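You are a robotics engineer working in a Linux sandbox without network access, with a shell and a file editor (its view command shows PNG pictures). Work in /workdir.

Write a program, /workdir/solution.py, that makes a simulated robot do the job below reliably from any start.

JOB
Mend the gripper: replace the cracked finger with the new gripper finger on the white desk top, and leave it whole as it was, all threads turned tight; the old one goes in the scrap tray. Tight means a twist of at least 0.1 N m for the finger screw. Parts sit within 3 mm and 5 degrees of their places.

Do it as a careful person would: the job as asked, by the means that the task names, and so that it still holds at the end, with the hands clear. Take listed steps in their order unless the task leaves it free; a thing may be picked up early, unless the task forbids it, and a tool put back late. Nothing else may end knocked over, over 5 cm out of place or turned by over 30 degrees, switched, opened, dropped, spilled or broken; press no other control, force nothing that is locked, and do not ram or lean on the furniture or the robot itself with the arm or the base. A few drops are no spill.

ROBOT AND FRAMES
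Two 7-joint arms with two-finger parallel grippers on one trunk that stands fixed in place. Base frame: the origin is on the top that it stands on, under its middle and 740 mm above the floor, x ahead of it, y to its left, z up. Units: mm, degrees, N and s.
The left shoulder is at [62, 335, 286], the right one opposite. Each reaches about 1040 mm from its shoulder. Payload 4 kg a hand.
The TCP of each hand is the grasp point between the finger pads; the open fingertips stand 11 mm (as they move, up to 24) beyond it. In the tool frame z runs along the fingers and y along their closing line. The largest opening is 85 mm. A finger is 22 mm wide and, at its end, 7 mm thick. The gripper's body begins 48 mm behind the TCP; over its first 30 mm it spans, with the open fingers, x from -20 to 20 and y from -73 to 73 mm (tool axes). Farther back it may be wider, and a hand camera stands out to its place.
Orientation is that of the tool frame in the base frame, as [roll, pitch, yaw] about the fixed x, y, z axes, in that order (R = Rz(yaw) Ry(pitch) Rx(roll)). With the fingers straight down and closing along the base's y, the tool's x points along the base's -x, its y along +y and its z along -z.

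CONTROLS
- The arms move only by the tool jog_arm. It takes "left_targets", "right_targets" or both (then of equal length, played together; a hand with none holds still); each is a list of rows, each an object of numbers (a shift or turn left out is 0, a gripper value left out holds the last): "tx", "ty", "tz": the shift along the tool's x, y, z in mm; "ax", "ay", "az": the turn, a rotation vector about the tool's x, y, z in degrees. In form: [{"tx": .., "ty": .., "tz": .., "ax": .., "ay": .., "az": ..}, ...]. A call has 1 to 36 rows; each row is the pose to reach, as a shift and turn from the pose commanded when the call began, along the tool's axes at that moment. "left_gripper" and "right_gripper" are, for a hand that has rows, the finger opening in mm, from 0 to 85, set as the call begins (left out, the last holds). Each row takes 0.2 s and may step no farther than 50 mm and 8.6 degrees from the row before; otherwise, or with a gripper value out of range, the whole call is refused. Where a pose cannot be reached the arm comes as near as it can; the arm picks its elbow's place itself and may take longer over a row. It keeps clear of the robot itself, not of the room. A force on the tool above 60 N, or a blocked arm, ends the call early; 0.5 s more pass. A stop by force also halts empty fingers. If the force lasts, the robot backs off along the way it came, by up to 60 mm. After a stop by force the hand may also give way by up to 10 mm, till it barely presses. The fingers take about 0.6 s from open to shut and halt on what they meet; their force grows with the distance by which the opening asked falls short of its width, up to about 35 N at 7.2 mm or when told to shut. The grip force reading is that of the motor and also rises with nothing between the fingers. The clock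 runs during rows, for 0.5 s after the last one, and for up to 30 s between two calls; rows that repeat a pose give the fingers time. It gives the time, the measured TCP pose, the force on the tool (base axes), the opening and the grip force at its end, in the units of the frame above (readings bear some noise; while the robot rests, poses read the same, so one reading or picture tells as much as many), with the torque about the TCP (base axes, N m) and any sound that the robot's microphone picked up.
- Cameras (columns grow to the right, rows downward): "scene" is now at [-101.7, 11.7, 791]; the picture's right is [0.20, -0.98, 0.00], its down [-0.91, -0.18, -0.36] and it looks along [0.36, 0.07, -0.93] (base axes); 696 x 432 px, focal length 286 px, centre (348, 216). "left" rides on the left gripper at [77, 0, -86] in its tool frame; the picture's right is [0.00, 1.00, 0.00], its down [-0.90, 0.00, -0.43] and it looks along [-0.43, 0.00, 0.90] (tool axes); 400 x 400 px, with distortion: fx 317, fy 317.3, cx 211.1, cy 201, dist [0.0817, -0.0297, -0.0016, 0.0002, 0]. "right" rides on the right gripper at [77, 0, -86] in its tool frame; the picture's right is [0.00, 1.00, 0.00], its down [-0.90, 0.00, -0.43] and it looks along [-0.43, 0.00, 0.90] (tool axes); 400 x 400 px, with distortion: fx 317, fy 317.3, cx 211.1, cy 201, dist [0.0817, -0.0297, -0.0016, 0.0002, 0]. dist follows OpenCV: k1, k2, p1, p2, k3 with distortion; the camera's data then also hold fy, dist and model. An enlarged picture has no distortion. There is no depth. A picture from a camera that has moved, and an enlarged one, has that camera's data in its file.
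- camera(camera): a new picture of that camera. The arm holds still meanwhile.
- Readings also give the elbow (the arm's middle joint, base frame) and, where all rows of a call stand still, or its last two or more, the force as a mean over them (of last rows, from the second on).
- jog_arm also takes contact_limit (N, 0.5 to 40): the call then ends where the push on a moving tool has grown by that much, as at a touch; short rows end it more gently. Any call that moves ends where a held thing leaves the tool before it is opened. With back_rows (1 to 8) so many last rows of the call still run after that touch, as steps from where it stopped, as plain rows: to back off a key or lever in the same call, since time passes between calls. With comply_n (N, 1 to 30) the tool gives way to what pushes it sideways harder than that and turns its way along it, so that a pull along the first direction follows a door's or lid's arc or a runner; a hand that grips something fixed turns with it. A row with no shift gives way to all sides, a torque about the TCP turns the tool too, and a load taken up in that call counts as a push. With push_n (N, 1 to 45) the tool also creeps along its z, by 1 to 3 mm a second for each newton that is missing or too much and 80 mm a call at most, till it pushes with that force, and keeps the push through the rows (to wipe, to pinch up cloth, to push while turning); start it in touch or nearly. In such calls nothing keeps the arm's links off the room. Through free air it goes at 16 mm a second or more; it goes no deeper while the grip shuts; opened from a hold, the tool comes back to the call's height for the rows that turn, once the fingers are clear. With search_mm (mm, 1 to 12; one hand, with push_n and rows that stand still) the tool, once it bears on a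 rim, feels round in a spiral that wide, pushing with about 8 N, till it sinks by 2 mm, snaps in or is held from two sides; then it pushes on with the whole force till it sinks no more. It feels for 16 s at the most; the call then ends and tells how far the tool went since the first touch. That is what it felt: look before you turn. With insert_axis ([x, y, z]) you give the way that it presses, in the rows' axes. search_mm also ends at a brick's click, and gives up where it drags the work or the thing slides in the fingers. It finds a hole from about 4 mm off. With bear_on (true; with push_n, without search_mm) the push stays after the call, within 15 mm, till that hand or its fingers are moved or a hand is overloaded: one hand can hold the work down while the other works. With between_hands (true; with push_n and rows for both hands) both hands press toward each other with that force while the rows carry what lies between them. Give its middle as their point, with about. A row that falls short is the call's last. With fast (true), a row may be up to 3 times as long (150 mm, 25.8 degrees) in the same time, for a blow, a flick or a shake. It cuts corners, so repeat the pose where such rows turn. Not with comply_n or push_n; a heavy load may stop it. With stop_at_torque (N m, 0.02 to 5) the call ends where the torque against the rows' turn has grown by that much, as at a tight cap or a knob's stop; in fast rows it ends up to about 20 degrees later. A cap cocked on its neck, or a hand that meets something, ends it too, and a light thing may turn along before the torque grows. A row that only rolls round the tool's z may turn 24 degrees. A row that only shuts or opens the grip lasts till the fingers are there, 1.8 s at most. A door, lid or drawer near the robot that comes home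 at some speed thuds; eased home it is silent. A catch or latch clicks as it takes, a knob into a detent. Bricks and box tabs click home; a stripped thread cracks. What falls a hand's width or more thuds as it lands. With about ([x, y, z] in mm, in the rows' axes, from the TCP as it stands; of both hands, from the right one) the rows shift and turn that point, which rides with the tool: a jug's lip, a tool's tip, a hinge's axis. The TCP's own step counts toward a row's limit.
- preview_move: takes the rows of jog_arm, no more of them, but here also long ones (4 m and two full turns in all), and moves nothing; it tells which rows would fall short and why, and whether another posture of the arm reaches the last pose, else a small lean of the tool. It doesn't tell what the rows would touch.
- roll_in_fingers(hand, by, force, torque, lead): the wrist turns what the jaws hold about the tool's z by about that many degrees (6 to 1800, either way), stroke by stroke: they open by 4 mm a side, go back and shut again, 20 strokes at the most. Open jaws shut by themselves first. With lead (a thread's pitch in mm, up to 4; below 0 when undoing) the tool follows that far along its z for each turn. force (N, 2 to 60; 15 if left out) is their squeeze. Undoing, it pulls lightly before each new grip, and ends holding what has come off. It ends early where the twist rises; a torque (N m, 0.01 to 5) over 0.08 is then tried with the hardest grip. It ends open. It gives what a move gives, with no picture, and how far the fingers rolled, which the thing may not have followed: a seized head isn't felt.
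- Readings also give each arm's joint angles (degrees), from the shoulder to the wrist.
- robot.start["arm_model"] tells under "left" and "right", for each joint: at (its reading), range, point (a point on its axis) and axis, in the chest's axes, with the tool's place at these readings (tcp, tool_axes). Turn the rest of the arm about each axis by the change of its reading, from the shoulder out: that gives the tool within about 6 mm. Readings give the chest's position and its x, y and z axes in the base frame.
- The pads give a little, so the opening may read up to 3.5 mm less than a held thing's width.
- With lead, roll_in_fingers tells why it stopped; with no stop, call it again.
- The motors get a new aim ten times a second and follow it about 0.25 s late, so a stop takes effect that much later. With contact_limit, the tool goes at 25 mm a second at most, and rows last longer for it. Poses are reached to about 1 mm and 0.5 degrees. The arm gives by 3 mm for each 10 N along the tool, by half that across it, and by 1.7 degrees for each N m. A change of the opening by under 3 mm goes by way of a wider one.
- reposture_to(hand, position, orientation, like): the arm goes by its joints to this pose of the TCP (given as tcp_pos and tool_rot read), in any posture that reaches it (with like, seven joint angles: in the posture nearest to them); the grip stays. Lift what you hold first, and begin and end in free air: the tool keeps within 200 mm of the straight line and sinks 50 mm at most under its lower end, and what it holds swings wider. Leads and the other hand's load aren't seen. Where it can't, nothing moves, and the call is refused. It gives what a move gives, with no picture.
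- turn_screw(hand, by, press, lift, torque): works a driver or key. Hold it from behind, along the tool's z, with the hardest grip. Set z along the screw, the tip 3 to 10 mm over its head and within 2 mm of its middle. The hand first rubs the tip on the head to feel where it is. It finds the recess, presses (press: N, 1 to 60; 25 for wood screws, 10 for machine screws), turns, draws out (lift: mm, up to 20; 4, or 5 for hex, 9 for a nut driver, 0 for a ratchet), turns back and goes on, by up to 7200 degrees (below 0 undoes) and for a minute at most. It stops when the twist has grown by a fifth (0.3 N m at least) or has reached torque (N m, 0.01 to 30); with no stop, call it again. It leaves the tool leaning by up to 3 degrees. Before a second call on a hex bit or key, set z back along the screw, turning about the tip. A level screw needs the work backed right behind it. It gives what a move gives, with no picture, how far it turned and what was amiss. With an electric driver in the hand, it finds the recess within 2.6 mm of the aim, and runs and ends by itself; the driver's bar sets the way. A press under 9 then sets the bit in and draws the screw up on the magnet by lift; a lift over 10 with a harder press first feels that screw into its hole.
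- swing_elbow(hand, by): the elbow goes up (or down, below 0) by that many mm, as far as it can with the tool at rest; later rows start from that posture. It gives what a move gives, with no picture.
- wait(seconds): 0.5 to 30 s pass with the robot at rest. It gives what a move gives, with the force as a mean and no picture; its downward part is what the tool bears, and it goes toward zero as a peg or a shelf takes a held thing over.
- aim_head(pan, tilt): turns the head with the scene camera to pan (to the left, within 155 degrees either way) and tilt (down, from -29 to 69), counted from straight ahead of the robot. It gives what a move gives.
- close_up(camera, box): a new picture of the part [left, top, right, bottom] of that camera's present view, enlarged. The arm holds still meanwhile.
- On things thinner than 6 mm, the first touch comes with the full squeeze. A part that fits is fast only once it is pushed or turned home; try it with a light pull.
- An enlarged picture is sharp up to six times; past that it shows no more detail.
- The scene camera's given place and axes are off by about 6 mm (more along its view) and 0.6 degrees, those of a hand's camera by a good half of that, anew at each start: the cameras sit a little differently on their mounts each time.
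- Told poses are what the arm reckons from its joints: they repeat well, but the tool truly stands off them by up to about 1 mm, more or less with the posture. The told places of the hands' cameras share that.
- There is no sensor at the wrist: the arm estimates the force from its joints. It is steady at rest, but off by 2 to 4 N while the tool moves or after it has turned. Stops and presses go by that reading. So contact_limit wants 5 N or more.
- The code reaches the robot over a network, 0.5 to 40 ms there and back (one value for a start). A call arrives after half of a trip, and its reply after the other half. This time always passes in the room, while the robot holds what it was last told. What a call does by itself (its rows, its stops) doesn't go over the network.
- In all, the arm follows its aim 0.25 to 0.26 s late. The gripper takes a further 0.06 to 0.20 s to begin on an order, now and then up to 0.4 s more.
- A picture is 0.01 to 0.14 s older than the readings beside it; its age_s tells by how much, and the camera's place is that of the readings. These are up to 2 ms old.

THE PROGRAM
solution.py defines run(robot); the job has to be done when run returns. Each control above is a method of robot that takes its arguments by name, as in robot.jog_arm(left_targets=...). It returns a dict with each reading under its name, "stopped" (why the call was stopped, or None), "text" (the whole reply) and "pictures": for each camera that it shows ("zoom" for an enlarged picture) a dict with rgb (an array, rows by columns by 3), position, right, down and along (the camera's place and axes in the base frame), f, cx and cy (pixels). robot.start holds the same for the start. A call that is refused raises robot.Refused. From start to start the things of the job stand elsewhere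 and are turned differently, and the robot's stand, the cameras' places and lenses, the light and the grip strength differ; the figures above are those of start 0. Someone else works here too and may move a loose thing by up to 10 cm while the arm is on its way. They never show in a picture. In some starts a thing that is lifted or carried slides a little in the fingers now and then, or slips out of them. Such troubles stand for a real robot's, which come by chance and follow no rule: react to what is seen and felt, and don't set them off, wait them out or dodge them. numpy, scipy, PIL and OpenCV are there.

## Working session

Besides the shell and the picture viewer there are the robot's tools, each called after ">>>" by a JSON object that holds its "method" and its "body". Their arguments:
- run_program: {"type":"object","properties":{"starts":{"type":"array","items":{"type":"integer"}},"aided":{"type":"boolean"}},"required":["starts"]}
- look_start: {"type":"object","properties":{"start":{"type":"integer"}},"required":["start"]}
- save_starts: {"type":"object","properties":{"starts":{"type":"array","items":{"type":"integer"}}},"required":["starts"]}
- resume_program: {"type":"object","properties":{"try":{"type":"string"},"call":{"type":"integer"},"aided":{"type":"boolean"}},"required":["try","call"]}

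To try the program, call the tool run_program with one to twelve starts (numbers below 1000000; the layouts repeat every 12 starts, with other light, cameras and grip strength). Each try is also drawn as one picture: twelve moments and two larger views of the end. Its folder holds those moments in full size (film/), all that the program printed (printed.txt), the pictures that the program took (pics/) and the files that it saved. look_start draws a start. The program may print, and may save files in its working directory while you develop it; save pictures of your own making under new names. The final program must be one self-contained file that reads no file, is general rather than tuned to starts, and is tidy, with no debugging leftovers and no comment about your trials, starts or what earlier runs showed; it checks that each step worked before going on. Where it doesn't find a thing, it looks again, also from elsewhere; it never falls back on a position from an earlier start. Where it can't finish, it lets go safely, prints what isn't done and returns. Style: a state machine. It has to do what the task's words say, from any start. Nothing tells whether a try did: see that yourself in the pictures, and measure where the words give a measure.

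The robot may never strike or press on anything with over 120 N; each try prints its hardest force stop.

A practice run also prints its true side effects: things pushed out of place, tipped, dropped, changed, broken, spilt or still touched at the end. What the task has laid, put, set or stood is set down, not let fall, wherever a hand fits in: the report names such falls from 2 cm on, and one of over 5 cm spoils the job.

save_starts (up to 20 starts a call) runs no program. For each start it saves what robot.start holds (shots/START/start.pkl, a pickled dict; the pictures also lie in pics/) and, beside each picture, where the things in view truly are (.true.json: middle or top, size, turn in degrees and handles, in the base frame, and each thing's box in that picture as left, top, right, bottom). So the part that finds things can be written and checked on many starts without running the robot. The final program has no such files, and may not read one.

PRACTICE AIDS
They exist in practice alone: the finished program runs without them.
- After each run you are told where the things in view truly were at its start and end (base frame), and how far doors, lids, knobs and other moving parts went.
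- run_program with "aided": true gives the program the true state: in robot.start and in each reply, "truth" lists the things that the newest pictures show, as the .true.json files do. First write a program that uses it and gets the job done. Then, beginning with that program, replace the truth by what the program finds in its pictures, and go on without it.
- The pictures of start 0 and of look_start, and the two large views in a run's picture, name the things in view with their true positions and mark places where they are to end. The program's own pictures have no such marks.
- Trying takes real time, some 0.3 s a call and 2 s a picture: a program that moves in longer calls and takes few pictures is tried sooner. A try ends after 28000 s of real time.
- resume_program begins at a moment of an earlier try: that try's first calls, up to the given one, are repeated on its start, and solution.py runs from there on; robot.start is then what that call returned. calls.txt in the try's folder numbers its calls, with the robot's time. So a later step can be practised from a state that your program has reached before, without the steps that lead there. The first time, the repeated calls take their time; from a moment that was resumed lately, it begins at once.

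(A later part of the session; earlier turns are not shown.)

```bash
cd /workdir; cat src/d_parts.py src/e_bench.py
```

```text
# ---------------------------------------------------------------- the loose parts and how they are held

class Grasp:
    """The tool's pose in a part's frame, the part's width between the pads, and a cost."""

    def __init__(self, pose, width, penalty=0.0):
        self.pose, self.width, self.penalty = pose, width, penalty
        self.opening = 7 + 1.45 * width         # with which the hand comes and goes

    def fits(self, place):
        """Whether it comes from above and keeps the fingertips off the ground."""
        at = place @ self.pose
        return at[2, 2] < -0.45 and apply(at, [(-11, 0, FINGERTIP), (11, 0, FINGERTIP)])[:, 2].min() > 0.5


def either_way(at, back, width, penalty=0.0):
    """Two grasps that come down the z axis of a frame, with the camera on one side and on the other."""
    return [Grasp(at @ downward((0, 0, back), azimuth), width, penalty + azimuth / 300) for azimuth in (0, 180)]


def joined(lists):
    return list(itertools.chain.from_iterable(lists))


def handle_grasps(along, width):
    """Across the screwdriver, so far from its rear end."""
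    return joined(either_way(shift(x=along) @ turn(x=roll) @ turn(y=pitch - DRIVER_DIP), 15 + abs(roll) / 7 + abs(pitch) / 14,
                             width, (pitch / 20) ** 2 + (roll / 12) ** 2)
                  for pitch in (0, -12, 12, -24, 24, -34, 34) for roll in (0, -14, 14, -28, 28))


def head_pinches(lean):
    """By the head of a lying screw, the hand leaning toward the head, with the lower corner of the fingertips."""
    inward = 11.0 if abs(lean) < 25 else 3.4
    depth = (4.7 - inward * np.sin(np.radians(abs(lean)))) / np.cos(np.radians(lean))
    at = shift(z=2) @ turn(y=SCREW_TILT - lean) @ shift(x=np.sign(lean) * (11 - inward))
    return either_way(at, FINGERTIP - depth, HEAD_WIDTH, abs(lean) / 30)


# A finger: by the sides of its upright; a fallen one also by its corner, by its foot or by the faces of its upright.
UPRIGHT_GRASPS = joined(either_way(shift(-25, 0, 60) @ turn(y=lean), 15, 22.5, (lean / 28) ** 2)
                        for lean in (0, 15, -15, 30, -30, 45, 60))
FALLEN_GRASPS = joined(
    [either_way(shift(-19, 0, 11) @ turn(y=45), FINGERTIP, 24, 1), either_way(shift(18, 0, 4) @ turn(y=90), 14, 24, 2)]
    + [either_way(shift(-24, 0, 8) @ turn(y=lean), 14, 24, 1) for lean in (-160, -132, -104)]
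    + [either_way(shift(-24.5, 0, 44) @ turn(z=90) @ turn(y=lean), FINGERTIP - 2, 12, 2) for lean in (-90, -55, -35, 35, 55, 90)])

# A screw: standing in a finger, clear of the upright; lying, so that its shank sticks out; and in any way at all.
STANDING = SHANK - FOOT         # a loose screw's head stands so high over the foot
SCREW_PLACES = [frame(hole + (0, 0, STANDING)) for hole in HOLES]
STANDING_PINCHES = (either_way(shift(3, 0, -3), FINGERTIP, HEAD_WIDTH)
                    + either_way(shift(1, 0, -0.9) @ turn(y=12), FINGERTIP, HEAD_WIDTH, 2.4))
CORNER_PINCHES = head_pinches(55)
LOOSE_PINCHES = joined([head_pinches(lean) for lean in (0, -35, 35, 55)] + [
    either_way(shift(z=2) @ turn(y=180), FINGERTIP - 1.3, HEAD_WIDTH)] + [
    either_way(shift(0, aside, -4.5) @ turn(y=SCREW_TILT) @ turn(z=90), FINGERTIP - 3, 17, 4) for aside in (0, -7, 7)])

# The screwdriver: by its neck, so that the other hand can take it; from behind, to work it; and in any way at all.
NECK_WIDTH, HANDLE_WIDTH = 27.0, 33.5
NECK_GRASPS = handle_grasps(NECK, NECK_WIDTH)
REAR_GRASPS = joined(either_way(shift(x=42) @ turn(y=-90) @ turn(z=roll), 0, HANDLE_WIDTH, 3) for roll in (0, 45, 90, 135))
DRIVER_GRASPS = NECK_GRASPS + [grasp for along in (30, 55) for grasp in handle_grasps(along, HANDLE_WIDTH) if grasp.penalty < 3]

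# The first of a part's rests is how it is wanted; from tipped it sinks into a rest from which it can be righted.
Part = namedtuple("Part", "rests tipped grasps balls")
FINGER_PART = Part(FINGER_RESTS, resting(FINGER, turn(x=42) @ FINGER_RESTS[-1]), UPRIGHT_GRASPS + FALLEN_GRASPS,
                   np.vstack([balls_along((-22, 0, 4), (22, 0, 4), 3, 14), balls_along((-22, 0, 28), (-25, 0, 58), 2, 15)]))
PARTS = {"new finger": FINGER_PART, "old finger": FINGER_PART,
         "screw": Part(SCREW_RESTS, shift(z=12) @ turn(y=130), LOOSE_PINCHES, balls_along((0, 0, 0), (0, 0, -8), 2, 6)),
         "screwdriver": Part([shift(z=13) @ turn(y=DRIVER_DIP) @ shift(x=-NECK)], None, DRIVER_GRASPS,
                             np.vstack([balls_along((14, 0, 0), (96, 0, 0), 5, 17), balls_along((120, 0, 0), (200, 0, 0), 5, 5)]))}
FINGER_BOXES = [((0, 0, 4), (32, 12, 4)), ((-23, 0, 39), (9, 12, 31))]
BOXES = {"seat": [((-49, 0, -69), (98, 60, 5)), ((-49, 0, -41), (88, 27, 30)), ((-49, 0, -2), (86, 17, 10)),
                  ((-24, 0, 36), (9, 13, 34)), ((-74, 0, 36), (9, 13, 34))],
         "tray": [((68, 0, 14), (2, 55, 14)), ((-68, 0, 14), (2, 55, 14)), ((0, 53, 14), (70, 2, 14)), ((0, -53, 14), (70, 2, 14))],
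         "screwdriver": [((109, 0, 0), (95, 16, 16))], "screw": [((0, 0, -4), (5, 5, 9))],
         "new finger": FINGER_BOXES, "old finger": FINGER_BOXES}


def load_of(thing, grasp):
    """The balls of a held part, in the tool frame."""
    return moved_balls(inverse(grasp.pose), PARTS[thing].balls)


def middle_of(thing, pose):
    return apply(pose, PARTS[thing].balls[:, :3].mean(0)) if thing in PARTS else pose[:3, 3]

# ---------------------------------------------------------------- the bench: finding, fetching and putting things

SURE = 0.85                 # the least score at which a thing counts as found
LOOK_BACK = 130.0           # a hand looks at a part from so far before its grasp
DESK_CORNERS = [(x, y, 0) for x in (-90, 700) for y in (-520, 520)]
Option = namedtuple("Option", "cost hand poses joints detail stopover", defaults=[None])


def option(hand, poses, penalty=0.0, detail=None, **circumstances):
    cost, joints = hand.plan(poses, **circumstances)
    return Option(cost + penalty, hand, poses, joints, detail)


def dearer(way, by):
    return way._replace(cost=way.cost + by)


def least(options):
    return min((each.cost for each in options), default=np.inf)


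def cheapest(options, purpose):
    best = min(options, key=lambda each: each.cost, default=None)
    if best is None or not np.isfinite(best.cost):
        raise Blocked(f"no arm can reach {purpose}")
    return best


def with_free_hand(options, purpose):
    best = cheapest(options, purpose)
    if best.hand.held:
        raise HandNeeded
    return best


def way_down(hand, place, grasp, near):
    """How a hand puts a part in a place: down from above, then back along its fingers."""
    at = place @ grasp.pose
    return option(hand, [raised(at, 80), at, at @ shift(z=-LOOK_BACK)], 0.0, grasp, opening=grasp.opening, load=NOTHING, near=near)


def is_propped(thing, pose):
    """Whether it is the screwdriver and leans on something."""
    return thing == "screwdriver" and apply(pose, [(CAP, 0, -3), (NECK, 0, 0)])[:, 2].max() > 20


def ground_under(finger):
    """The height of what a finger with this pose rests on."""
    return round(apply(finger, np.vstack(FINGER))[:, 2].min())


class Bench:
    """The two hands, the cameras and what is known of the things on the desk."""

    def __init__(self, robot):
        self.link, self.room = Link(robot), Room()
        self.hands = left, right = [Hand(name, self.link, self.room) for name in ("left", "right")]
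        left.other, right.other = right, left
        self.head = Eye("scene", self.link)
        self.eyes = {hand: Eye(hand.name, self.link, hand.pose) for hand in self.hands}
        self.places = {}            # thing -> its pose when last seen
        self.lost = set()           # things that are there no more
        self.misses = []            # points where a closer look did not bear out what was seen
        self.bare = self.room.bare  # the newest map of the bare desk
        self.seats = {}             # calibrated hand -> the cracked finger's seat as that hand reckons it

    def note(self, thing, pose):
        self.places[thing] = pose
        self.lost.discard(thing)
        if "finger" not in thing or self.support(thing) != "seat":
            self.room.things[thing] = [(pose @ frame(middle), half) for middle, half in BOXES[thing]]
            self.room.claim([thing], 15)
        if thing == "seat":
            self.room.middle = apply(pose, BOXES["seat"][0][0])

    def mislay(self, thing, where=None):
        self.lost.add(thing)
        self.room.things.pop(thing, None)
        if where is not None:
            self.places[thing] = frame(where)

    def holder(self, thing):
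        return next((hand for hand in self.hands if hand.held == thing), None)

    def support(self, finger):
        """What a finger rests on, as far as is known."""
        if finger not in self.places or finger in self.lost or self.holder(finger):
            return None
        return {TRAY_FLOOR: "tray", POCKET_FLOOR: "seat"}.get(ground_under(self.places[finger]), "desk")

    # looking

    def view(self, hand, point, half):
        return self.eyes[hand].close(hand.pose, point, half)

    def panorama(self):
        view = self.head.panorama(DESK_CORNERS)
        self.bare = find_bare(view)
        self.room.bare = np.maximum(self.room.bare, self.bare)
        return view

    def overlook(self, point, earlier=()):
        """Brings a hand's camera high over the point, well away from those of earlier views; returns the hand."""
        def sameness(hand, pose):
            camera = apply(pose, self.eyes[hand].mount[:3, 3])
            return sum(max(0.0, 6 - norm(camera - view.pose[:3, 3]) / 25) for view in earlier)

        options = [option(hand, [pose], hand.busy + distance(hand.pose, pose) / 300 + norm(aside) / 150 + sameness(hand, pose))
                   for hand in self.hands for azimuth in range(0, 360, 45)
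                   for aside in ((0, 0, 0), (0, -100, 0), (0, 100, 0), (120, 0, 0), (240, 0, 0))
                   for pose in [level((*point[:2], 480 if hand.held else 360), azimuth) @ downward(aside, 0)]]
        best = cheapest(options, "a place to look from")
        best.hand.go(best.poses[0], best.joints)
        return best.hand

    def candidates(self, thing, view):
        """(score, pose) of what looks like the thing, best first."""
        room = self.room
        if "finger" in thing:
            found = find_loose_fingers(view, "tan" if thing == "old finger" else "orange", self.places["seat"])
        elif thing == "screw":
            found = [(score + 0.04 * (look_up(room.bare, pose[:3, 3]) > 12), pose) for score, pose in find_screws(view)
                     if gap_to_boxes(pose[:3, 3], room.boxes(but=["screw", "tray"])) > 7]
        else:
            found = {"seat": find_mounts, "tray": find_trays, "screwdriver": find_drivers}[thing](view)
        found = [(score - 0.07 * any(norm(pose[:3, 3] - miss) < 30 for miss in self.misses), pose) for score, pose in found
                 if not self.seats or thing == "screwdriver" or room.knows(pose[:3, 3])]
        last = self.places[thing][:3, 3] if thing in self.places else np.full(3, 1e4)
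        return sorted(found, key=lambda each: -each[0] - 0.03 * (norm(each[1][:3, 3] - last) < 30))

    def spot(self, thing, view, hand=None):
        """Notes the thing's pose if the view shows it clearly; given the hand that sees it, enlarges what is doubtful."""
        found = self.candidates(thing, view)
        if thing == "screwdriver" and thing in self.lost:
            return bool(found) and self.size_up(apply(found[0][1], (NECK, 0, 0)))
        if found and found[0][0] > SURE:
            self.note(thing, found[0][1])
            return True
        return hand is not None and thing in PARTS and any(
            self.spot(thing, self.close_view(hand, thing, pose)) for score, pose in found[:4] if score > 0.5)

    def close_view(self, hand, thing, pose):
        return self.view(hand, middle_of(thing, pose), 14 + np.ptp(PARTS[thing].balls[:, :3], axis=0).max())

    def look(self, hand, thing):
        return self.spot(thing, self.eyes[hand].wide(), hand)

    def size_up(self, point):
        """Looks at a fallen screwdriver from three sides, since it may lean on something."""
        views = []
        for _ in range(3):
            views.append(self.eyes[self.overlook(point, views)].wide())
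            greens = [middle for _, middle in views[-1].blobs(views[-1].mask("green"), 60, 60, 4000, whole=False)]
            point = np.mean(greens, axis=0) if greens else point
        score, pose = fit_driver(views)
        if score < 0.7:
            return False
        lying = level(apply(pose, (NECK, 0, 0)) * (1, 1, 0), heading(pose[:3, 0])) @ PARTS["screwdriver"].rests[0]
        self.note("screwdriver", pose if is_propped("screwdriver", pose) else lying)
        return True

    def search(self, thing, panorama=None):
        """Looks for the thing with the head's camera, then with the hands' from ever farther afield."""
        if panorama is None:
            for hand in self.hands:
                hand.park(hand.other.body())
            panorama = self.panorama()
        if self.spot(thing, panorama) or any(self.look(hand, thing) for hand in self.hands):
            return
        middle = self.places.get(thing, self.places.get("seat", shift(250)))[:2, 3]
        grid = sorted(itertools.product((100, 320, 540), (-440, -220, 0, 220, 440)), key=lambda at: norm(at - middle))
        doubtful = [pose[:2, 3] for score, pose in self.candidates(thing, panorama)[:2] if score > 0.5]
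        for point in doubtful[:1] + [middle] + doubtful[1:] + grid:
            try:
                hand = self.overlook(point)
            except Blocked:
                continue
            view = self.eyes[hand].wide()
            self.room.bare = np.maximum(self.room.bare, find_bare(view))
            if self.spot(thing, view, hand):
                return
        raise Missing(f"the {thing} is nowhere to be seen")

    def calibrate(self, hand):
        """Finds the errors of the hand's camera by looking at the cracked finger's screws from all round."""
        seat = self.places["seat"]
        heads = HOLES + (0, 0, HEAD_RIM)
        stops = []
        for azimuth, heights in ((-100, (100, 130)), (-50, (176, 140)), (0, (100, 130)), (50, (176, 140)), (100, (100, 130))):
            options = [option(hand, [seat @ downward((9, 0, height), azimuth + aside)], rank + abs(aside) / 15, opening=85)
                       for rank, height in enumerate(heights) for aside in (0, -15, 15)]
            best = min(options, key=lambda each: each.cost)
            if best.cost < 5:
                stops.append(best)
        if len(stops) < 4:
            return
        if norm(stops[0].joints - hand.joints) > norm(stops[-1].joints - hand.joints):
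            stops.reverse()
        hand.go(raised(stops[0].poses[0], 40), np.vstack([hand.plan([raised(stops[0].poses[0], 40)] + stops[0].poses)[1]]
                                                         + [stop.joints for stop in stops]))
        found = find_fingers(self.view(hand, apply(seat, (0, 0, 20)), 75), "tan", POCKET_FLOOR, FINGER_RESTS[:1])
        score, seen = max(found, key=lambda each: each[0], default=(0, None))
        if score < 0.8 or distance(seen, seat) > 40:
            self.search("seat")
            raise Trouble("the cracked finger is not where it seemed to be")
        over = seen @ inverse(seat)
        sightings = []
        for stop in stops:
            try:
                hand.travel(over @ stop.poses[0], stop.joints[0])
            except Blocked:
                continue
            view = self.view(hand, apply(seen, heads.mean(0)), 30)
            places, clearness = find_circles(view, seen, heads, HEAD_WIDTH, 14)
            if clearness.min() > 0.3:
                sightings.append((view, view.pixels(places)))
        if len(sightings) < 3:
            raise Trouble("the cracked finger's screws cannot be made out")
        seen = adjust(sightings, seen)[1]
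        sightings = [(view, view.pixels(find_circles(view, seen, heads, HEAD_WIDTH, 2)[0])) for view, _ in sightings]
        correction, seen, misfit = adjust(sightings, seen)
        if misfit > 0.7:
            raise Trouble(f"the views of the {hand.name} camera do not agree")
        self.eyes[hand].correction, self.seats[hand] = correction, seen
        for thing in ("seat", "old finger"):
            self.note(thing, seen)

    # fetching and putting

    def picks(self, thing, pose, grasps, near=None):
        """The ways to take up a part that has this pose; each begins with a pose to look from."""
        for hand, grasp in itertools.product(self.hands, grasps):
            if grasp.fits(pose):
                way = way_down(hand, pose, grasp, near or [thing])
                if np.isfinite(way.cost):
                    yield Option(way.cost + grasp.penalty + hand.busy, hand, way.poses[::-1], way.joints[::-1], grasp)

    def free_spots(self, point):
        """Some free points of the desk, near the work and near this point."""
        bare = GROUND[::4, ::4][self.bare[::4, ::4] > 45]
        spots = []
        for spot in bare[np.argsort(norm(bare - point) + 2 * np.maximum(look_up(self.room.remote, bare), 0))]:
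            if len(spots) < 12 and all(norm(spot - other) > 65 for other in spots) and gap_to_boxes(spot, self.room.boxes()) > 42:
                spots.append(spot)
        return spots

    def has_room(self, thing, place):
        balls = moved_balls(place, PARTS[thing].balls)
        gaps = np.minimum(look_up(self.bare, balls), gap_to_boxes(balls[:, :3], self.room.boxes(but=[thing])) - 10)
        return (gaps - balls[:, 3]).min() > 5

    def stopovers(self, thing, pose, onward):
        """The ways to put a part elsewhere on the desk, so that onward has a way from there, or soon will."""
        part = PARTS[thing]
        picks = sorted(self.picks(thing, pose, part.grasps), key=lambda pick: pick.cost)[:50]
        wanted, lying = part.rests[0], max(part.rests, key=lambda rest: rest[2, :3] @ pose[2, :3])
        righting = [grasp for grasp in part.grasps if grasp.fits(wanted)]
        prospects = [(wanted, lambda place: least(onward(place)))]
        if lying is not wanted:
            prospects += [(part.tipped, lambda place: 40), (lying, lambda place: 20 + least(self.picks(thing, place, righting)))]
        for spot, yaw, (rest, prospect) in itertools.product(self.free_spots(middle_of(thing, pose)), range(0, 360, 45), prospects):
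            place = level(spot, yaw) @ rest
            ways = [dearer(pick, way_down(pick.hand, place, pick.detail, [thing]).cost)
                    for pick in picks if pick.detail.fits(place)] if self.has_room(thing, place) else []
            if np.isfinite(least(ways)):
                yield dearer(cheapest(ways, "the desk"), prospect(place) + distance(pose, place) / 150)._replace(stopover=place)

    def approach(self, thing, options_for):
        """Brings a hand over the thing, looking again until it lies where the plan has it.

        options_for gives the ways to deal with the thing at a pose; each begins with a pose to look from."""
        for _ in range(6):
            planned = self.places[thing]
            best = (cheapest if thing == "tray" else with_free_hand)(options_for(planned), f"the {thing}")
            best.hand.go(best.poses[0], best.joints)
            if not best.hand.held:
                best.hand.release(best.detail.opening)
            if is_propped(thing, planned):
                return best
            if not self.look(best.hand, thing):
                best.hand.shunned.append(best.poses[0])
                self.misses.append(planned[:3, 3])
                self.search(thing)
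            elif distance(planned, self.places[thing]) < 30 or thing == "tray" and norm((planned - self.places[thing])[:3, 3]) < 25:
                return best
        raise Trouble(f"the {thing} does not stay where it was seen")

    def fetch(self, thing, onward):
        """Grips a part: for its goal if onward has a way there, else for a stopover. Returns the hand."""
        def options(pose):
            direct = list(onward(pose))
            return direct if np.isfinite(least(direct)) else self.stopovers(thing, pose, onward)

        best = self.approach(thing, options)
        hand, grasp, seen = best.hand, best.detail, self.places[thing]
        hand.move(seen @ grasp.pose @ shift(z=-70))
        if is_propped(thing, seen):
            self.mislay(thing)
        elif self.spot(thing, self.close_view(hand, thing, seen)) and distance(seen, self.places[thing]) > 15:
            raise Trouble(f"the {thing} is not quite where it seemed to be")
        at = self.places[thing] @ grasp.pose
        hand.move(at @ shift(z=-32))
        if hand.feel(at, 4.0) and distance(hand.pose, at) > 8:
            hand.shunned.append(best.poses[0])
            raise Trouble(f"something is in the way of the {thing}")
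        hand.take(thing, grasp, best.stopover)
        self.lost.discard(thing)
        self.room.things.pop(thing, None)
        return hand

    def put(self, hand, place, near):
        """Sets the held part down in a place, and draws the hand back to look from."""
        thing, best = hand.held, cheapest([way_down(hand, place, hand.grasp, near)], f"a place for the {hand.held}")
        if distance(hand.aim, best.poses[0]) > 5:
            hand.go(best.poses[0], best.joints)
        hand.set_down(best.poses[1])
        self.note(thing, place)
        hand.move(best.poses[2])

    def put_aside(self, hand):
        """Lowers whatever the hand holds onto a free spot, as flat as it can, and lets it go."""
        options = []
        for spot, azimuth, lean in itertools.product(self.free_spots(hand.pose[:3, 3]), range(0, 360, 60), (0, 30, 60)):
            pose = turn(z=azimuth) @ turn(y=lean) @ turn(x=180)
            load = moved_balls(pose, hand.load)
            at = frame(spot - (*load[:, :2].mean(0), (load[:, 2] - load[:, 3]).min())) @ pose
            options.append(option(hand, [raised(at, 80), at], moved_balls(at, hand.load)[:, 2].mean() / 10))
        thing, best = hand.held, cheapest(options, "a free spot")
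        hand.go(best.poses[0], best.joints)
        hand.set_down(raised(best.poses[1], -5))
        self.mislay(thing, hand.pose[:3, 3])
        hand.back_off()
```

```bash
cd /workdir; cat src/f_driver.py
```

```text
# ---------------------------------------------------------------- the screwdriver
# One hand picks it up by the neck and passes it to the other, which holds it from behind.

TIP_AT_PALM = (0.0, 0.0, 156.0)     # the tip in the tool frame when the rear end touches the palm
ASKEW = 11.0                        # with the tip farther from the tool's axis, the handle is gripped anew
BLACK_END = 0.8                     # seen from the hand, the tip seems to end so much too early
STROKE = 49.0                       # half of a stroke: a quarter turn and the bit's play
PRESS = 2.6                         # the bit is aimed so far below where it rests
SEATED, LOOSE = 0.8, 5.3            # the tip's height over the foot in a seated and in a loose screw
NUDGES = np.array([(0, 0)] + [turn(z=angle)[:2, 0] * reach for reach in (1.6, 3) for angle in range(0, 360, 60)])
TWIST = 0.35                        # N m at which tightening stops


class Screwdriver:
    """Fetching, using and putting back the screwdriver."""

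    def __init__(self, bench):
        self.bench = bench
        self.home = None            # where it was first picked up and has to lie in the end
        self.tip = np.array(TIP_AT_PALM)
        self.sight = None           # the camera's line to the black tip, in the tool frame
        self.azimuth = None         # the middle of the strokes
        self.place = None           # where the axis of the screw being turned meets the foot
        self.entry = np.zeros(2)    # how far from there the recess takes the tip as a stroke begins
        self.entries = []           # the same for each stroke since the screw was last looked at
        self.heights = [SEATED, SEATED]     # of the tip over the foot, in each screw

    @property
    def hand(self):
        return self.bench.holder("screwdriver")

    @property
    def from_behind(self):
        return self.hand.grasp.pose[0, 2] > 0.9

    @property
    def astray(self):
        """Whether it has yet to be put back."""
        if self.home is None or self.hand or "screwdriver" in self.bench.lost:
            return self.home is not None
        offset, spin = difference(*(pose @ shift(x=DRIVER_LENGTH / 2) for pose in (self.home, self.bench.places["screwdriver"])))
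        return norm(offset) > 30 or norm(spin) > 18

    @property
    def bit(self):
        """The frame at the tip, z along the shaft, in the tool frame.

        Along the pads the handle may both slide and tip; each is taken to account for half."""
        return frame(self.tip) @ turn(*np.degrees(np.cross((0, 0, 1), unit(self.tip * (0.5, 1, 1)))))

    @property
    def rear_grasp(self):
        return Grasp(shift(x=DRIVER_LENGTH) @ turn(y=90) @ inverse(self.bit), HANDLE_WIDTH)

    def upright(self, point, azimuth):
        """The tool pose that holds the screwdriver plumb with its tip at the point."""
        return downward(point, azimuth) @ inverse(self.bit)

    # from the desk to the working hand and back

    def work_options(self, hand):
        seat = self.bench.seats[hand]
        outward, load = heading(seat[:3, 0]), load_of("screwdriver", self.rear_grasp)
        for aside in range(-140, 141, 20):
            azimuth = outward + aside
            poses = [self.upright(apply(seat, (9, 0, 90)), outward + np.clip(aside, -100, 100))]
            poses += [self.upright(apply(seat, hole + (0, 0, rise)), azimuth + swing)
                      for hole, rise in zip(HOLES, (30, 0)) for swing in (-STROKE, STROKE)]
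            yield option(hand, poses, abs(aside) / 200, azimuth, opening=HANDLE_WIDTH, load=load, near=["seat"])

    def way_home(self, hand, grasp):
        return dearer(way_down(hand, self.home, grasp, ["screwdriver"]), grasp.penalty)

    def ways_home(self, hand):
        return [self.way_home(hand, grasp) for grasp in NECK_GRASPS]

    def meeting(self, picker, grasp):
        """Where the two hands can both hold it, as low and as near to the middle of the work as may be."""
        worker, room, behind = picker.other, self.bench.room, self.rear_grasp
        spots = [((max(look_up(room.remote, (x, y)) + 40, 0) / 45) ** 2 + abs(y) / 150 + z / 70, (x, y, z))
                 for x in range(200, 500, 50) for y in (-80, 0, 80) for z in (260, 320, 380, 440)]
        toward = heading(picker.arm.shoulder - worker.arm.shoulder)
        load, best = load_of("screwdriver", grasp), (np.inf,)
        for remoteness, spot in sorted(spots):
            if remoteness + 1.5 > best[0]:
                break
            for aside, dip, roll in itertools.product((-30, 0, 30), (25, 40, 55), (-25, 0, 25)):
                pose = level(spot, toward + aside) @ turn(y=dip) @ turn(x=roll) @ shift(x=-60)
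                at = pose @ grasp.pose
                neck = option(picker, [at @ shift(z=-70), at], remoteness, opening=grasp.opening, load=load)
                for quarter in range(4 if neck.cost < best[0] else 0):
                    at = pose @ turn(x=90 * quarter) @ behind.pose
                    rear = option(worker, [at @ shift(z=-90), at], opening=behind.opening, load=NOTHING)
                    if neck.cost + rear.cost < best[0]:
                        others = picker.body(neck.joints, grasp.opening, NOTHING)
                        if worker.clearance(rear.joints, worker.tool_balls(behind.opening, NOTHING), others).min() > 3:
                            best = (neck.cost + rear.cost, neck, rear)
        if not np.isfinite(best[0]):
            raise Trouble("the hands cannot meet to pass the screwdriver")
        return best[1:]

    def pick_up(self, by_neck, from_behind):
        """Lifts it. The two functions give the cost of what follows each kind of grasp, for a hand and a grasp."""
        def onward(pose):
            for grasps, sequel in ((NECK_GRASPS, by_neck), (REAR_GRASPS, from_behind)):
                for pick in self.bench.picks("screwdriver", pose, grasps):
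                    yield dearer(pick, sequel(pick.hand, pick.detail))

        hand = self.bench.fetch("screwdriver", onward)
        self.tip = np.array(TIP_AT_PALM)
        if self.home is None:
            self.home = self.bench.places["screwdriver"]
        hand.lift()

    def pass_on(self):
        """From the hand at its neck to the other one, which takes it from behind."""
        picker, worker = self.hand, self.hand.other
        self.tip = np.array(TIP_AT_PALM)
        neck, rear = self.meeting(picker, picker.grasp)
        picker.go(neck.poses[1], neck.joints[1:])
        worker.release(self.rear_grasp.opening)
        worker.travel(rear.poses[0], rear.joints[0])
        worker.move(rear.poses[1] @ shift(z=-60))
        if worker.press(rear.poses[1] @ shift(z=-10), 9) > 4:
            worker.move(rear.poses[0])
            raise Trouble("the screwdriver's handle does not enter the jaws")
        worker.touch(rear.poses[1] @ shift(z=12), 6, 1.5)
        worker.take("screwdriver", self.rear_grasp)
        picker.release()
        picker.move(neck.poses[0])

    def pass_back(self):
        worker, picker = self.hand, self.hand.other
        grasp = cheapest(self.ways_home(picker), "the screwdriver's place").detail
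        neck, rear = self.meeting(picker, grasp)
        worker.go(rear.poses[1], rear.joints[1:])
        picker.release(grasp.opening)
        picker.travel(neck.poses[0], neck.joints[0])
        picker.move(neck.poses[1] @ shift(z=-40))
        if picker.press(neck.poses[1], 9) > 5:
            picker.move(neck.poses[0])
            raise Trouble("the screwdriver's neck does not enter the jaws")
        picker.take("screwdriver", grasp)
        worker.release()
        worker.move(rear.poses[0])

    def lay_down(self):
        hand = self.hand
        self.bench.put(hand, self.home, ["screwdriver"])
        if not self.bench.look(hand, "screwdriver"):
            self.bench.mislay("screwdriver")

    # at the screws

    def set_length(self, length):
        origin, ray = self.sight
        black = origin + ray * (length - BLACK_END - origin[2]) / ray[2]
        self.tip = black + BLACK_END * unit(black)

    def sight_tip(self, hover):
        """Looks at the tip over bare desk until two views agree."""
        hand, views, last = self.hand, [], None
        offsets = sorted(itertools.product(range(-180, 181, 45), repeat=2), key=norm)
        for spot in (shift(*offset) @ hover.poses[0] for offset in offsets):
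            tip, camera = apply(spot, [self.tip, self.bench.eyes[hand].mount[:3, 3]])
            behind = np.linspace(tip, tip + (tip - camera) * tip[2] / (camera - tip)[2], 20)
            if gap_to_boxes(behind, self.bench.room.boxes()).min() < 12 or hand.plan([hand.aim, spot])[0] > hover.cost + 4:
                continue
            hand.move(spot)
            views.append(self.bench.view(hand, apply(hand.pose, self.tip), 28))
            pixel = find_bit(views, views[-1].pixel_size(tip))
            if pixel is not None and last is not None and norm(pixel - last) < 2:
                return apply(inverse(hand.pose), views[-1].pose[:3, 3]), views[-1].ray(pixel) @ hand.pose[:3, :3]
            if len(views) == 6:
                break
            last = pixel
        raise Trouble("the screwdriver's tip cannot be made out")

    def measure(self):
        """Finds the tip in the hand, by sight and by a touch on the finger's foot; tells whether the grip will do."""
        hand = self.hand
        best = cheapest(self.work_options(hand), "the screws")
        self.azimuth, self.entry = best.detail, np.zeros(2)
        hand.go(best.poses[0], best.joints)
        self.sight = self.sight_tip(best)
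        self.set_length(self.tip[2])
        if norm(self.tip[:2]) > ASKEW:
            return False
        foot = apply(self.bench.seats[hand], (9, 7, FOOT))
        hand.move(self.upright(foot + (0, 0, 82), self.azimuth))
        hand.move(self.upright(foot + (0, 0, 14), self.azimuth))
        touched = hand.feel(self.upright(foot - (0, 0, 12), self.azimuth))
        length = self.tip[2] + apply(hand.pose, self.tip)[2] - foot[2]
        self.draw_out()
        if not touched or abs(length - TIP_AT_PALM[2]) > 14:
            raise Trouble("the screwdriver's tip did not meet the foot")
        self.set_length(length)
        return True

    def aim_at(self, index):
        """Finds a screw's place by looking at it with the tip right above it."""
        hand = self.hand
        seat = self.bench.seats[hand]
        outward = heading(seat[:3, 0])
        rim = np.array([0, 0, HEAD_RIM + self.heights[index] - SEATED])
        head = HOLES[index] + rim
        hand.move(raised(hand.aim, max(seat[2, 3] + 40 - apply(hand.aim, self.tip)[2], 0)))
        hand.move(self.upright(apply(seat, head + (0, 0, 32)), outward + np.clip(wrap(self.azimuth - outward), -100, 100)))
        places, clearness = find_circles(self.bench.view(hand, apply(seat, head), 20), seat, [head], HEAD_WIDTH, 3)
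        if clearness[0] < 0.25:
            raise Trouble("a screw's head is not where it should be")
        self.place, self.entries = places[0] - rim, []

    def over_screw(self, rise, swing):
        return self.upright(self.place + (0, 0, rise), self.azimuth + swing)

    def tip_offset(self, pose):
        return apply(pose, self.tip) - self.place

    def straighten_arm(self):
        """Brings the elbow back where the strokes have let it wander toward something."""
        hand, pose = self.hand, raised(self.hand.aim, 30)
        postures = hand.plan([pose], near=["seat"])[1]
        now, planned = (hand.elbow_room(joints) for joints in (hand.joints, postures[0]))
        if now < min(60, planned - 15):
            hand.move(pose)
            hand.reposture(pose, postures[0])

    def set_in(self, height, swing):
        """Lifts the bit, turns it back to this angle and sets it into the recess, feeling round if it misses."""
        hand = self.hand
        now = wrap(heading(hand.aim[:3, 0]) - self.azimuth)
        poses = hand.line(self.over_screw(height + 5, now), 12)
        poses += [shift(*self.entry) @ self.over_screw(height + 5.5, angle)
                  for angle in np.linspace(now, swing, int(abs(now - swing) / 8.3) + 2)]
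        for nudge in NUDGES:
            stopped = hand.play(poses)
            aside = shift(*self.entry + nudge - 0.8 * (self.tip_offset(hand.pose) - self.tip_offset(hand.aim))[:2])
            if stopped or hand.play([aside @ self.over_screw(height + rise, swing) for rise in (1, -PRESS)]):
                raise Trouble("the screwdriver met something on its way into the screw")
            reached = self.tip_offset(hand.pose)
            if reached[2] < height - 1.5:
                break
            if reached[2] < height + 2.1:
                self.entry = self.entry + 0.7 * (reached[:2] - self.entry)
                self.entries.append(self.entry)
                if norm(self.entry) > 3.5 or norm(self.entry - self.entries[:3][-1]) > 2.2:
                    raise Trouble("the screwdriver has shifted in the jaws")
                return
            poses = [raised(hand.aim, PRESS + 5.5), poses[-1]]
        raise Trouble("the screwdriver does not find the recess")

    def stroke(self, index, way, **options):
        """A quarter turn of a screw (way 1 undoes, -1 tightens); tells whether the turn was stopped."""
        hand, height = self.hand, self.heights[index]
        self.straighten_arm()
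        self.set_in(height, -way * STROKE)
        turning = [self.over_screw(height - PRESS, way * angle) for angle in np.linspace(-STROKE, STROKE, 13)[1:]]
        stopped = hand.play(turning, **options)
        reached = self.tip_offset(hand.pose)[2]
        if abs(reached - height) > 1.8:
            raise Trouble("the screwdriver has left the recess")
        self.heights[index] = np.clip(reached, SEATED - 0.6, LOOSE + 0.6)
        return stopped is not None

    def draw_out(self):
        self.hand.move(raised(self.hand.pose, 30))

    def undo(self, index):
        """Turns a screw out until it rises no more."""
        self.aim_at(index)
        history = []
        while len(history) < 6 or np.mean(history[-3:]) - np.mean(history[-6:-3]) > 0.25 or history[-1] < LOOSE - 1:
            if len(history) > 10 and history[-1] - history[-10] < 0.5:
                raise Trouble("the screw does not come up")
            self.stroke(index, 1)
            history.append(self.heights[index])
        self.draw_out()

    def run_in(self, index, until):
        """Turns a screw in until the tip is down to that height, or until it is tight; tells whether it is."""
        self.aim_at(index)
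        history, stops = [], 0
        while stops < 2 and self.heights[index] > until:
            if len(history) > 10 and history[-10] - history[-1] < 0.5:
                raise Trouble("the screw does not go in")
            stops += self.stroke(index, -1, stop_at_torque=TWIST) and self.heights[index] < SEATED + 0.8
            history.append(self.heights[index])
        self.draw_out()
        return stops == 2
```

```bash
cd /workdir; cat src/g_job.py
```

```text
# ---------------------------------------------------------------- the job

TRIES = 8                   # a state is given up when it has come round so often without any progress
CLEAR = 0.2                 # the least clearness at which a hole or a screw's head counts as seen
BOTH = frozenset({0, 1})    # the outer and the inner screw


def foot_views(hand, finger):
    """Poses from which a hand sees both holes of a standing finger."""
    return [option(hand, [above], hand.busy + distance(hand.pose, above) / 100 + lean / 12, load=NOTHING)
            for azimuth in (-100, -50, 0, 50, 100) for lean in (0, 12)
            for above in [finger @ turn(y=lean) @ downward((9, 0, 112), azimuth)]]


class Job:
    """The state machine. Each state does one step, checks it and returns the name of the next state."""

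    def __init__(self, robot):
        self.bench = Bench(robot)
        self.driver = Screwdriver(self.bench)
        self.state = "decide"
        self.visits = Counter()
        self.stages = set()             # how far the work has been at any time
        self.done = {"count_screws"}    # the states whose work is done
        self.undone, self.left = set(), set(BOTH)                       # screws of the old finger
        self.filled, self.tight, self.checked = set(), set(), set()     # screws of the new one

    def run(self):
        while self.state != "done":
            self.visits[self.state] += 1
            try:
                self.state = getattr(self, self.state)()
            except HandNeeded:
                self.state = "pass_driver_back"
            except Trouble as trouble:
                self.state = self.react(trouble)
        left = [work for _, done, work in self.steps() if not done]
        left += ["put the screwdriver back"] if self.driver.astray else []
        print(f"Not done: {'; '.join(left)}." if left else "The gripper is mended.")

    def steps(self):
        """(state, whether its work is done, that work) in their order."""
        bench, done = self.bench, self.done
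        scrapped = bench.support("old finger") == "tray" and (not self.left or bench.places["old finger"][2, 2] > 0.99)
        return [("rise", "rise" in done, "raise the hands"),
                ("survey", "survey" in done, "find the things"),
                ("calibrate", "calibrate" in done, "measure the gripper"),
                ("undo_screws", self.undone == BOTH, "undo the screws"),
                ("take_old_finger", scrapped, "put the cracked finger in the scrap tray"),
                ("take_new_finger", bench.support("new finger") == "seat", "fit the new finger"),
                ("align_new_finger", "align_new_finger" in done, "align the new finger"),
                ("count_screws", "count_screws" in done, "see which screws are in"),
                ("take_screw" if self.left else "take_loose_screw", self.filled == BOTH, "put both screws in the new finger"),
                ("tighten_screws", self.tight == BOTH, "tighten both screws"),
                ("check_screws", self.checked == BOTH, "check that both screws are tight"),
                ("inspect", "inspect" in done, "check the work")]

    def next_step(self):
        bench, driver = self.bench, self.driver
        if any(hand.held and hand.stopover is not None for hand in bench.hands):
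            return "stop_over"
        for thing, state in (("old finger", "scrap_old_finger"), ("new finger", "fit_new_finger"), ("screw", "set_screw")):
            if bench.holder(thing):
                return state
        if bench.lost - {"screw"}:
            return "find_lost"
        state = next((state for state, done, _ in self.steps() if not done), "leave")
        needs_driver = state in ("undo_screws", "tighten_screws", "check_screws")
        if driver.hand and not driver.from_behind:
            return "pass_driver" if needs_driver else "lay_driver"
        if needs_driver:
            return state if driver.hand else "pick_driver"
        if driver.astray and (state in ("inspect", "leave") or self.visits[state] >= TRIES / 2):
            return "pass_driver_back" if driver.hand else "retrieve_driver"
        return state

    def decide(self):
        """Chooses the next step by what the hands hold and by what is done."""
        stage = (*(done for _, done, _ in self.steps()), len(self.filled), *np.round(self.driver.heights))
        if stage not in self.stages and not self.visits["give_up"]:
            self.stages.add(stage)
            self.visits.clear()
        state = "give_up" if self.visits["give_up"] else self.next_step()
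        state = state if self.visits[state] < TRIES else "give_up"
        return state if self.visits[state] < TRIES else "done"

    def finished(self):
        self.done.add(self.state)
        return "decide"

    # when something has gone wrong

    def react(self, trouble):
        print(f"{self.state}: {trouble}")
        if isinstance(trouble, Slip):
            self.bench.mislay(trouble.thing, trouble.where)
            if trouble.thing == "screw":
                self.left = set(BOTH)
        if isinstance(trouble, Missing):
            self.visits[self.state] += TRIES // 3
        return "decide" if self.state == "recover" else "recover"

    def recover(self):
        for hand in sorted(self.bench.hands, key=lambda hand: hand.busy):
            hand.back_off()
        return "decide"

    def find_lost(self):
        self.bench.search(min(self.bench.lost - {"screw"}))
        return "decide"

    def stop_over(self):
        hand = next(hand for hand in self.bench.hands if hand.held and hand.stopover is not None)
        self.bench.put(hand, hand.stopover, [hand.held])
        return "decide"

    def give_up(self):
        """Puts down what the hands hold, the screwdriver in its place if that can be done."""
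        for hand in sorted(self.bench.hands, key=lambda hand: hand.held == "screwdriver"):
            if hand.held == "screwdriver" and self.visits["give_up"] < TRIES / 2:
                return "pass_driver_back" if self.driver.from_behind else "lay_driver"
            if hand.held:
                self.bench.put_aside(hand)
        return self.leave()

    # getting to know the bench

    def rise(self):
        hands = self.bench.hands
        for hand in hands:
            hand.move(raised(hand.aim, max(0, hand.home[2, 3] - hand.aim[2, 3])))
        for hand in sorted(hands, key=lambda hand: -abs(hand.pose[1, 3])):
            hand.travel(hand.home, hand.plan([hand.home])[1][0])
        return self.finished()

    def survey(self):
        bench = self.bench
        bench.link.call("aim_head", pan=0, tilt=69)
        panorama = bench.panorama()
        for eye in bench.eyes.values():
            eye.wide()
        for thing in ("seat", "tray", "new finger", "screwdriver"):
            if thing not in bench.places:
                bench.search(thing, panorama)
        bench.room.claim(bench.room.things)
        return self.finished()

    def calibrate(self):
        bench = self.bench
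        for hand in sorted(bench.hands, key=lambda hand: norm(bench.places["screwdriver"][:3, 3] - hand.arm.shoulder)):
            if hand not in bench.seats and (not bench.seats or self.visits["calibrate"] < TRIES / 2):
                bench.calibrate(hand)
        if not bench.seats:
            raise Trouble("no hand reaches the cracked finger")
        return self.finished()

    # the screwdriver

    def efforts(self):
        """For each hand, the cost of working the screwdriver with it while the other one does the rest."""
        bench, driver = self.bench, self.driver
        chores = [] if self.undone == BOTH else [
            list(self.new_finger_ways(bench.places["new finger"])),
            [way for _, place in self.tray_places(bench.places["tray"]) for way in self.screw_ways(place, 1)]]
        efforts = dict.fromkeys(bench.hands, np.inf)
        for hand in bench.seats:
            missed = any(least(way for way in ways if way.hand is not hand) > least(ways) + BUSY for ways in chores)
            way_back = 0.0 if driver.home is None else least(driver.ways_home(hand.other))
            efforts[hand] = least(driver.work_options(hand)) + BUSY * missed + way_back
        return efforts

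    def pick_driver(self):
        efforts = self.efforts()
        self.driver.pick_up(lambda hand, _: efforts[hand.other], lambda hand, _: efforts[hand])
        return "decide"

    def retrieve_driver(self):
        """Picks up a fallen screwdriver that is needed no more."""
        driver = self.driver
        driver.pick_up(lambda hand, grasp: driver.way_home(hand, grasp).cost,
                       lambda hand, _: BUSY + least(driver.ways_home(hand.other)))
        return "decide"

    def pass_driver(self):
        self.driver.pass_on()
        return "decide"

    def pass_driver_back(self):
        self.driver.pass_back()
        return "lay_driver"

    def regrip_driver(self):
        self.driver.pass_back()
        return "pass_driver"

    def lay_driver(self):
        driver = self.driver
        if not np.isfinite(driver.way_home(driver.hand, driver.hand.grasp).cost):
            driver.pass_on()
            driver.pass_back()
        driver.lay_down()
        return "decide"

    def undo_screws(self):
        if not self.driver.measure():
            return "regrip_driver"
        for index in sorted(BOTH - self.undone):
            self.driver.undo(index)
            self.undone.add(index)
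        return "decide"

    def tighten_screws(self):
        if not self.driver.measure():
            return "regrip_driver"
        for index, until in ((1, LOOSE - 2), (0, -np.inf), (1, -np.inf)):
            if index not in self.tight and self.driver.heights[index] > until and self.driver.run_in(index, until):
                self.tight.add(index)
        return "decide"

    def check_screws(self):
        """Tries both screws once more, with the tip measured anew."""
        if not self.driver.measure():
            return "regrip_driver"
        for index in sorted(BOTH - self.checked):
            self.driver.run_in(index, -np.inf)
            self.checked.add(index)
        return "decide"

    # the fingers

    def way_to_seat(self, hand, thing, grasp):
        """How a hand puts the new finger on its seat, or a screw in the next hole, the inner one first.

        A screw that is held askew may go in somewhat tilted."""
        place = self.bench.seats[hand] @ (SCREW_PLACES[max(BOTH - self.filled, default=1)] if thing == "screw" else np.eye(4))
        tilts = (0, 7, 15, 22) if thing == "screw" and grasp.pose[2, 2] > -0.95 else (0,)
        return min((dearer(way_down(hand, place @ turn(y=-tilt), grasp, ["seat"]), (tilt / 9) ** 2) for tilt in tilts),
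                   key=lambda way: way.cost)

    def transfers(self, thing, pose, grasps, near=None):
        """The ways to take up a part that also serve to put it in its place on the gripper."""
        for pick in self.bench.picks(thing, pose, grasps, near):
            if pick.hand in self.bench.seats:
                there = self.way_to_seat(pick.hand, thing, pick.detail)
                yield dearer(pick, there.cost + np.nan_to_num(np.abs(there.joints[0] - pick.joints[-1]).max()) / 70)

    def new_finger_ways(self, pose):
        return self.transfers("new finger", pose, UPRIGHT_GRASPS)

    def screw_ways(self, finger, index):
        return self.transfers("screw", finger @ SCREW_PLACES[index], STANDING_PINCHES, ["old finger"])

    def tray_places(self, tray):
        """(cost of fetching its screws, pose) of the ways for the old finger to stand in the tray."""
        places = [level((*tray[:2, 3], TRAY_FLOOR), yaw) for yaw in range(0, 360, 30)]
        return [(least(self.screw_ways(place, 1)), place) for place in places]

    def view_foot(self, hand, finger):
        best = cheapest(foot_views(hand, finger), "a place to look at the finger from")
        hand.go(best.poses[0], best.joints)
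        return self.bench.view(hand, apply(finger, HOLES.mean(0) + (0, 0, 4)), 30)

    def sight_screws(self, hand, finger):
        """The places of the loose screws in a standing finger, by their holes."""
        view = self.view_foot(hand, finger)
        heads, clearness = find_circles(view, finger, HOLES + (0, 0, STANDING + HEAD_RIM), HEAD_WIDTH, 6)
        return {index: heads[index] - (0, 0, HEAD_RIM) for index in BOTH if clearness[index] > CLEAR and shows_steel(view, heads[index])}

    def take_old_finger(self):
        bench = self.bench
        places, mounted = self.tray_places(bench.places["tray"]), bench.support("old finger") == "seat"

        @functools.lru_cache(None)
        def sequel(hand, grasp):
            return min(cost + way_down(hand, place, grasp, ["old finger"]).cost for cost, place in places)

        def onward(pose):
            picks = bench.picks("old finger", pose, UPRIGHT_GRASPS, ["seat"] if mounted else None)
            return [dearer(pick, sequel(pick.hand, pick.detail)) for pick in picks if pick.hand in bench.seats or not mounted]

        hand = bench.fetch("old finger", onward)
        at = hand.aim
        if mounted and hand.press(raised(at, 14), 12) > 4:
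            hand.move(at, step=3)
            hand.release()
            self.undone.clear()
            raise Trouble("a screw still holds the cracked finger")
        hand.lift()
        return "decide"

    def scrap_old_finger(self):
        bench, hand = self.bench, self.bench.holder("old finger")

        def options(tray):
            for (cost, place), aside in itertools.product(self.tray_places(tray), (-115, 115)):
                at = place @ hand.grasp.pose
                poses = [at @ shift(35, aside, -240), raised(at, 140), at, at @ shift(z=-LOOK_BACK)]
                yield option(hand, poses, cost + distance(hand.pose, poses[0]) / 200, place, load=NOTHING, near=["old finger"])

        best = bench.approach("tray", options)
        place = level((*bench.places["tray"][:2, 3], TRAY_FLOOR), heading(best.detail[:3, 0]))
        for height in (140, 80):
            hand.move(raised(place @ hand.grasp.pose, height))
        bench.put(hand, place, ["old finger"])
        return "decide"

    def take_new_finger(self):
        self.bench.fetch("new finger", self.new_finger_ways).lift()
        return "decide"

    def fit_new_finger(self):
        hand = self.bench.holder("new finger")
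        self.bench.put(hand, self.bench.seats[hand], ["seat"])
        return "decide"

    def align_new_finger(self):
        """Shifts the new finger until its holes lie over the threads."""
        bench = self.bench
        looks = {hand: least(foot_views(hand, seat)) for hand, seat in bench.seats.items()}
        best = with_free_hand([dearer(self.way_to_seat(hand, "new finger", grasp), grasp.penalty + looks[hand])
                               for hand in bench.seats for grasp in UPRIGHT_GRASPS], "the new finger")
        hand, grasp, seat, finger = best.hand, best.detail, bench.seats[best.hand], bench.places["new finger"]
        for tolerance in (0.6, 0.6, 0.7, 0.7, 0.8, 0.8):
            holes, clearness = find_circles(self.view_foot(hand, finger), finger, HOLES, HOLE_WIDTH, 5)
            if clearness.min() < CLEAR:
                bench.mislay("new finger")
                raise Trouble("the new finger's holes are not to be seen")
            if norm(holes - apply(seat, HOLES)).max() < tolerance:
                return self.finished()
            finger = level(holes.mean(0), heading(holes[0] - holes[1])) @ frame(-HOLES.mean(0))
            hand.travel(raised(finger @ grasp.pose, 40), best.joints[0])
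            hand.move(finger @ grasp.pose @ shift(z=-28), grasp.opening)
            hand.move(finger @ grasp.pose, step=14)
            hand.take("new finger", grasp)
            seated, finger = seat @ inverse(finger) @ hand.pose, seat
            hand.move(raised(seated, 2))
            hand.press(raised(seated, -1.5), 10)
            hand.release()
            bench.note("new finger", seat)
            hand.move(raised(hand.aim, 40))
        raise Trouble("the new finger does not come to lie over the threads")

    # the screws

    def take_screw(self):
        """Pinches a screw out of the old finger, if one is still there."""
        bench, index = self.bench, max(self.left)
        best = bench.approach("old finger", lambda pose: self.screw_ways(pose, index))
        hand, grasp, finger = best.hand, best.detail, bench.places["old finger"]
        screws = self.sight_screws(hand, finger)
        self.left = set(screws)
        if index in screws:
            at = level(screws[index], heading(finger[:3, 0])) @ grasp.pose
            hand.travel(raised(at, 80), best.joints[2])
            hand.move(raised(at, 16))
            hand.move(at, step=6)
            hand.take("screw", grasp)
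            hand.grasp = Grasp(grasp.pose @ shift(x=difference(at, hand.pose)[0][0]), grasp.width)
            self.left.remove(index)
            hand.lift()
        return "decide"

    def take_loose_screw(self):
        """Picks up a screw that has fallen; if there is none, the old finger gets another look."""
        bench = self.bench
        try:
            if "screw" not in bench.places or "screw" in bench.lost:
                bench.search("screw")
            bench.fetch("screw", lambda pose: self.transfers("screw", pose, CORNER_PINCHES)).lift()
        except Missing:
            bench.mislay("screw")
            self.left = set(BOTH)
            self.done.discard("count_screws")
            raise
        return "decide"

    def set_screw(self):
        hand = self.bench.holder("screw")
        there = cheapest([self.way_to_seat(hand, "screw", hand.grasp)], "the new finger")
        self.done.discard("count_screws")
        hand.go(there.poses[0], there.joints)
        at = there.poses[1]
        above = frame((at @ inverse(hand.grasp.pose))[:3, 2] * (SHANK, SHANK, 0)) @ at      # with its tip over the hole
        hand.move(raised(above, 14), step=25)
        for across, along in ((0, 0), (0, 0.9), (0, -0.9), (0.8, 0), (-0.8, 0), (0, 1.8), (0, -1.8), (0, 2.7), (0, -2.7)):
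            aim = at @ shift(along, across)
            hand.move(raised(above @ shift(along, across), FOOT + 2.5))
            if hand.press(raised(between(above, at, 0.2) @ shift(along, across), FOOT - 3), 9) < 1.4:
                break
        else:
            raise Trouble("the screw does not find its hole")
        hand.press(raised(aim, -2), 9)
        hand.move(hand.pose)
        hand.release()
        self.bench.mislay("screw")
        hand.move(raised(aim, 90))
        return "decide"

    def count_screws(self):
        seats = self.bench.seats
        hand = with_free_hand([view for hand in seats for view in foot_views(hand, seats[hand])], "the new finger").hand
        self.filled = set(self.sight_screws(hand, seats[hand]))
        self.driver.heights = [LOOSE, LOOSE]
        return self.finished()

    # the end

    def inspect(self):
        self.bench.search("old finger")
        return self.finished()

    def leave(self):
        for hand in self.bench.hands:
            hand.park(hand.other.body())
        return "done"


def run(robot):
    Job(robot).run()
```

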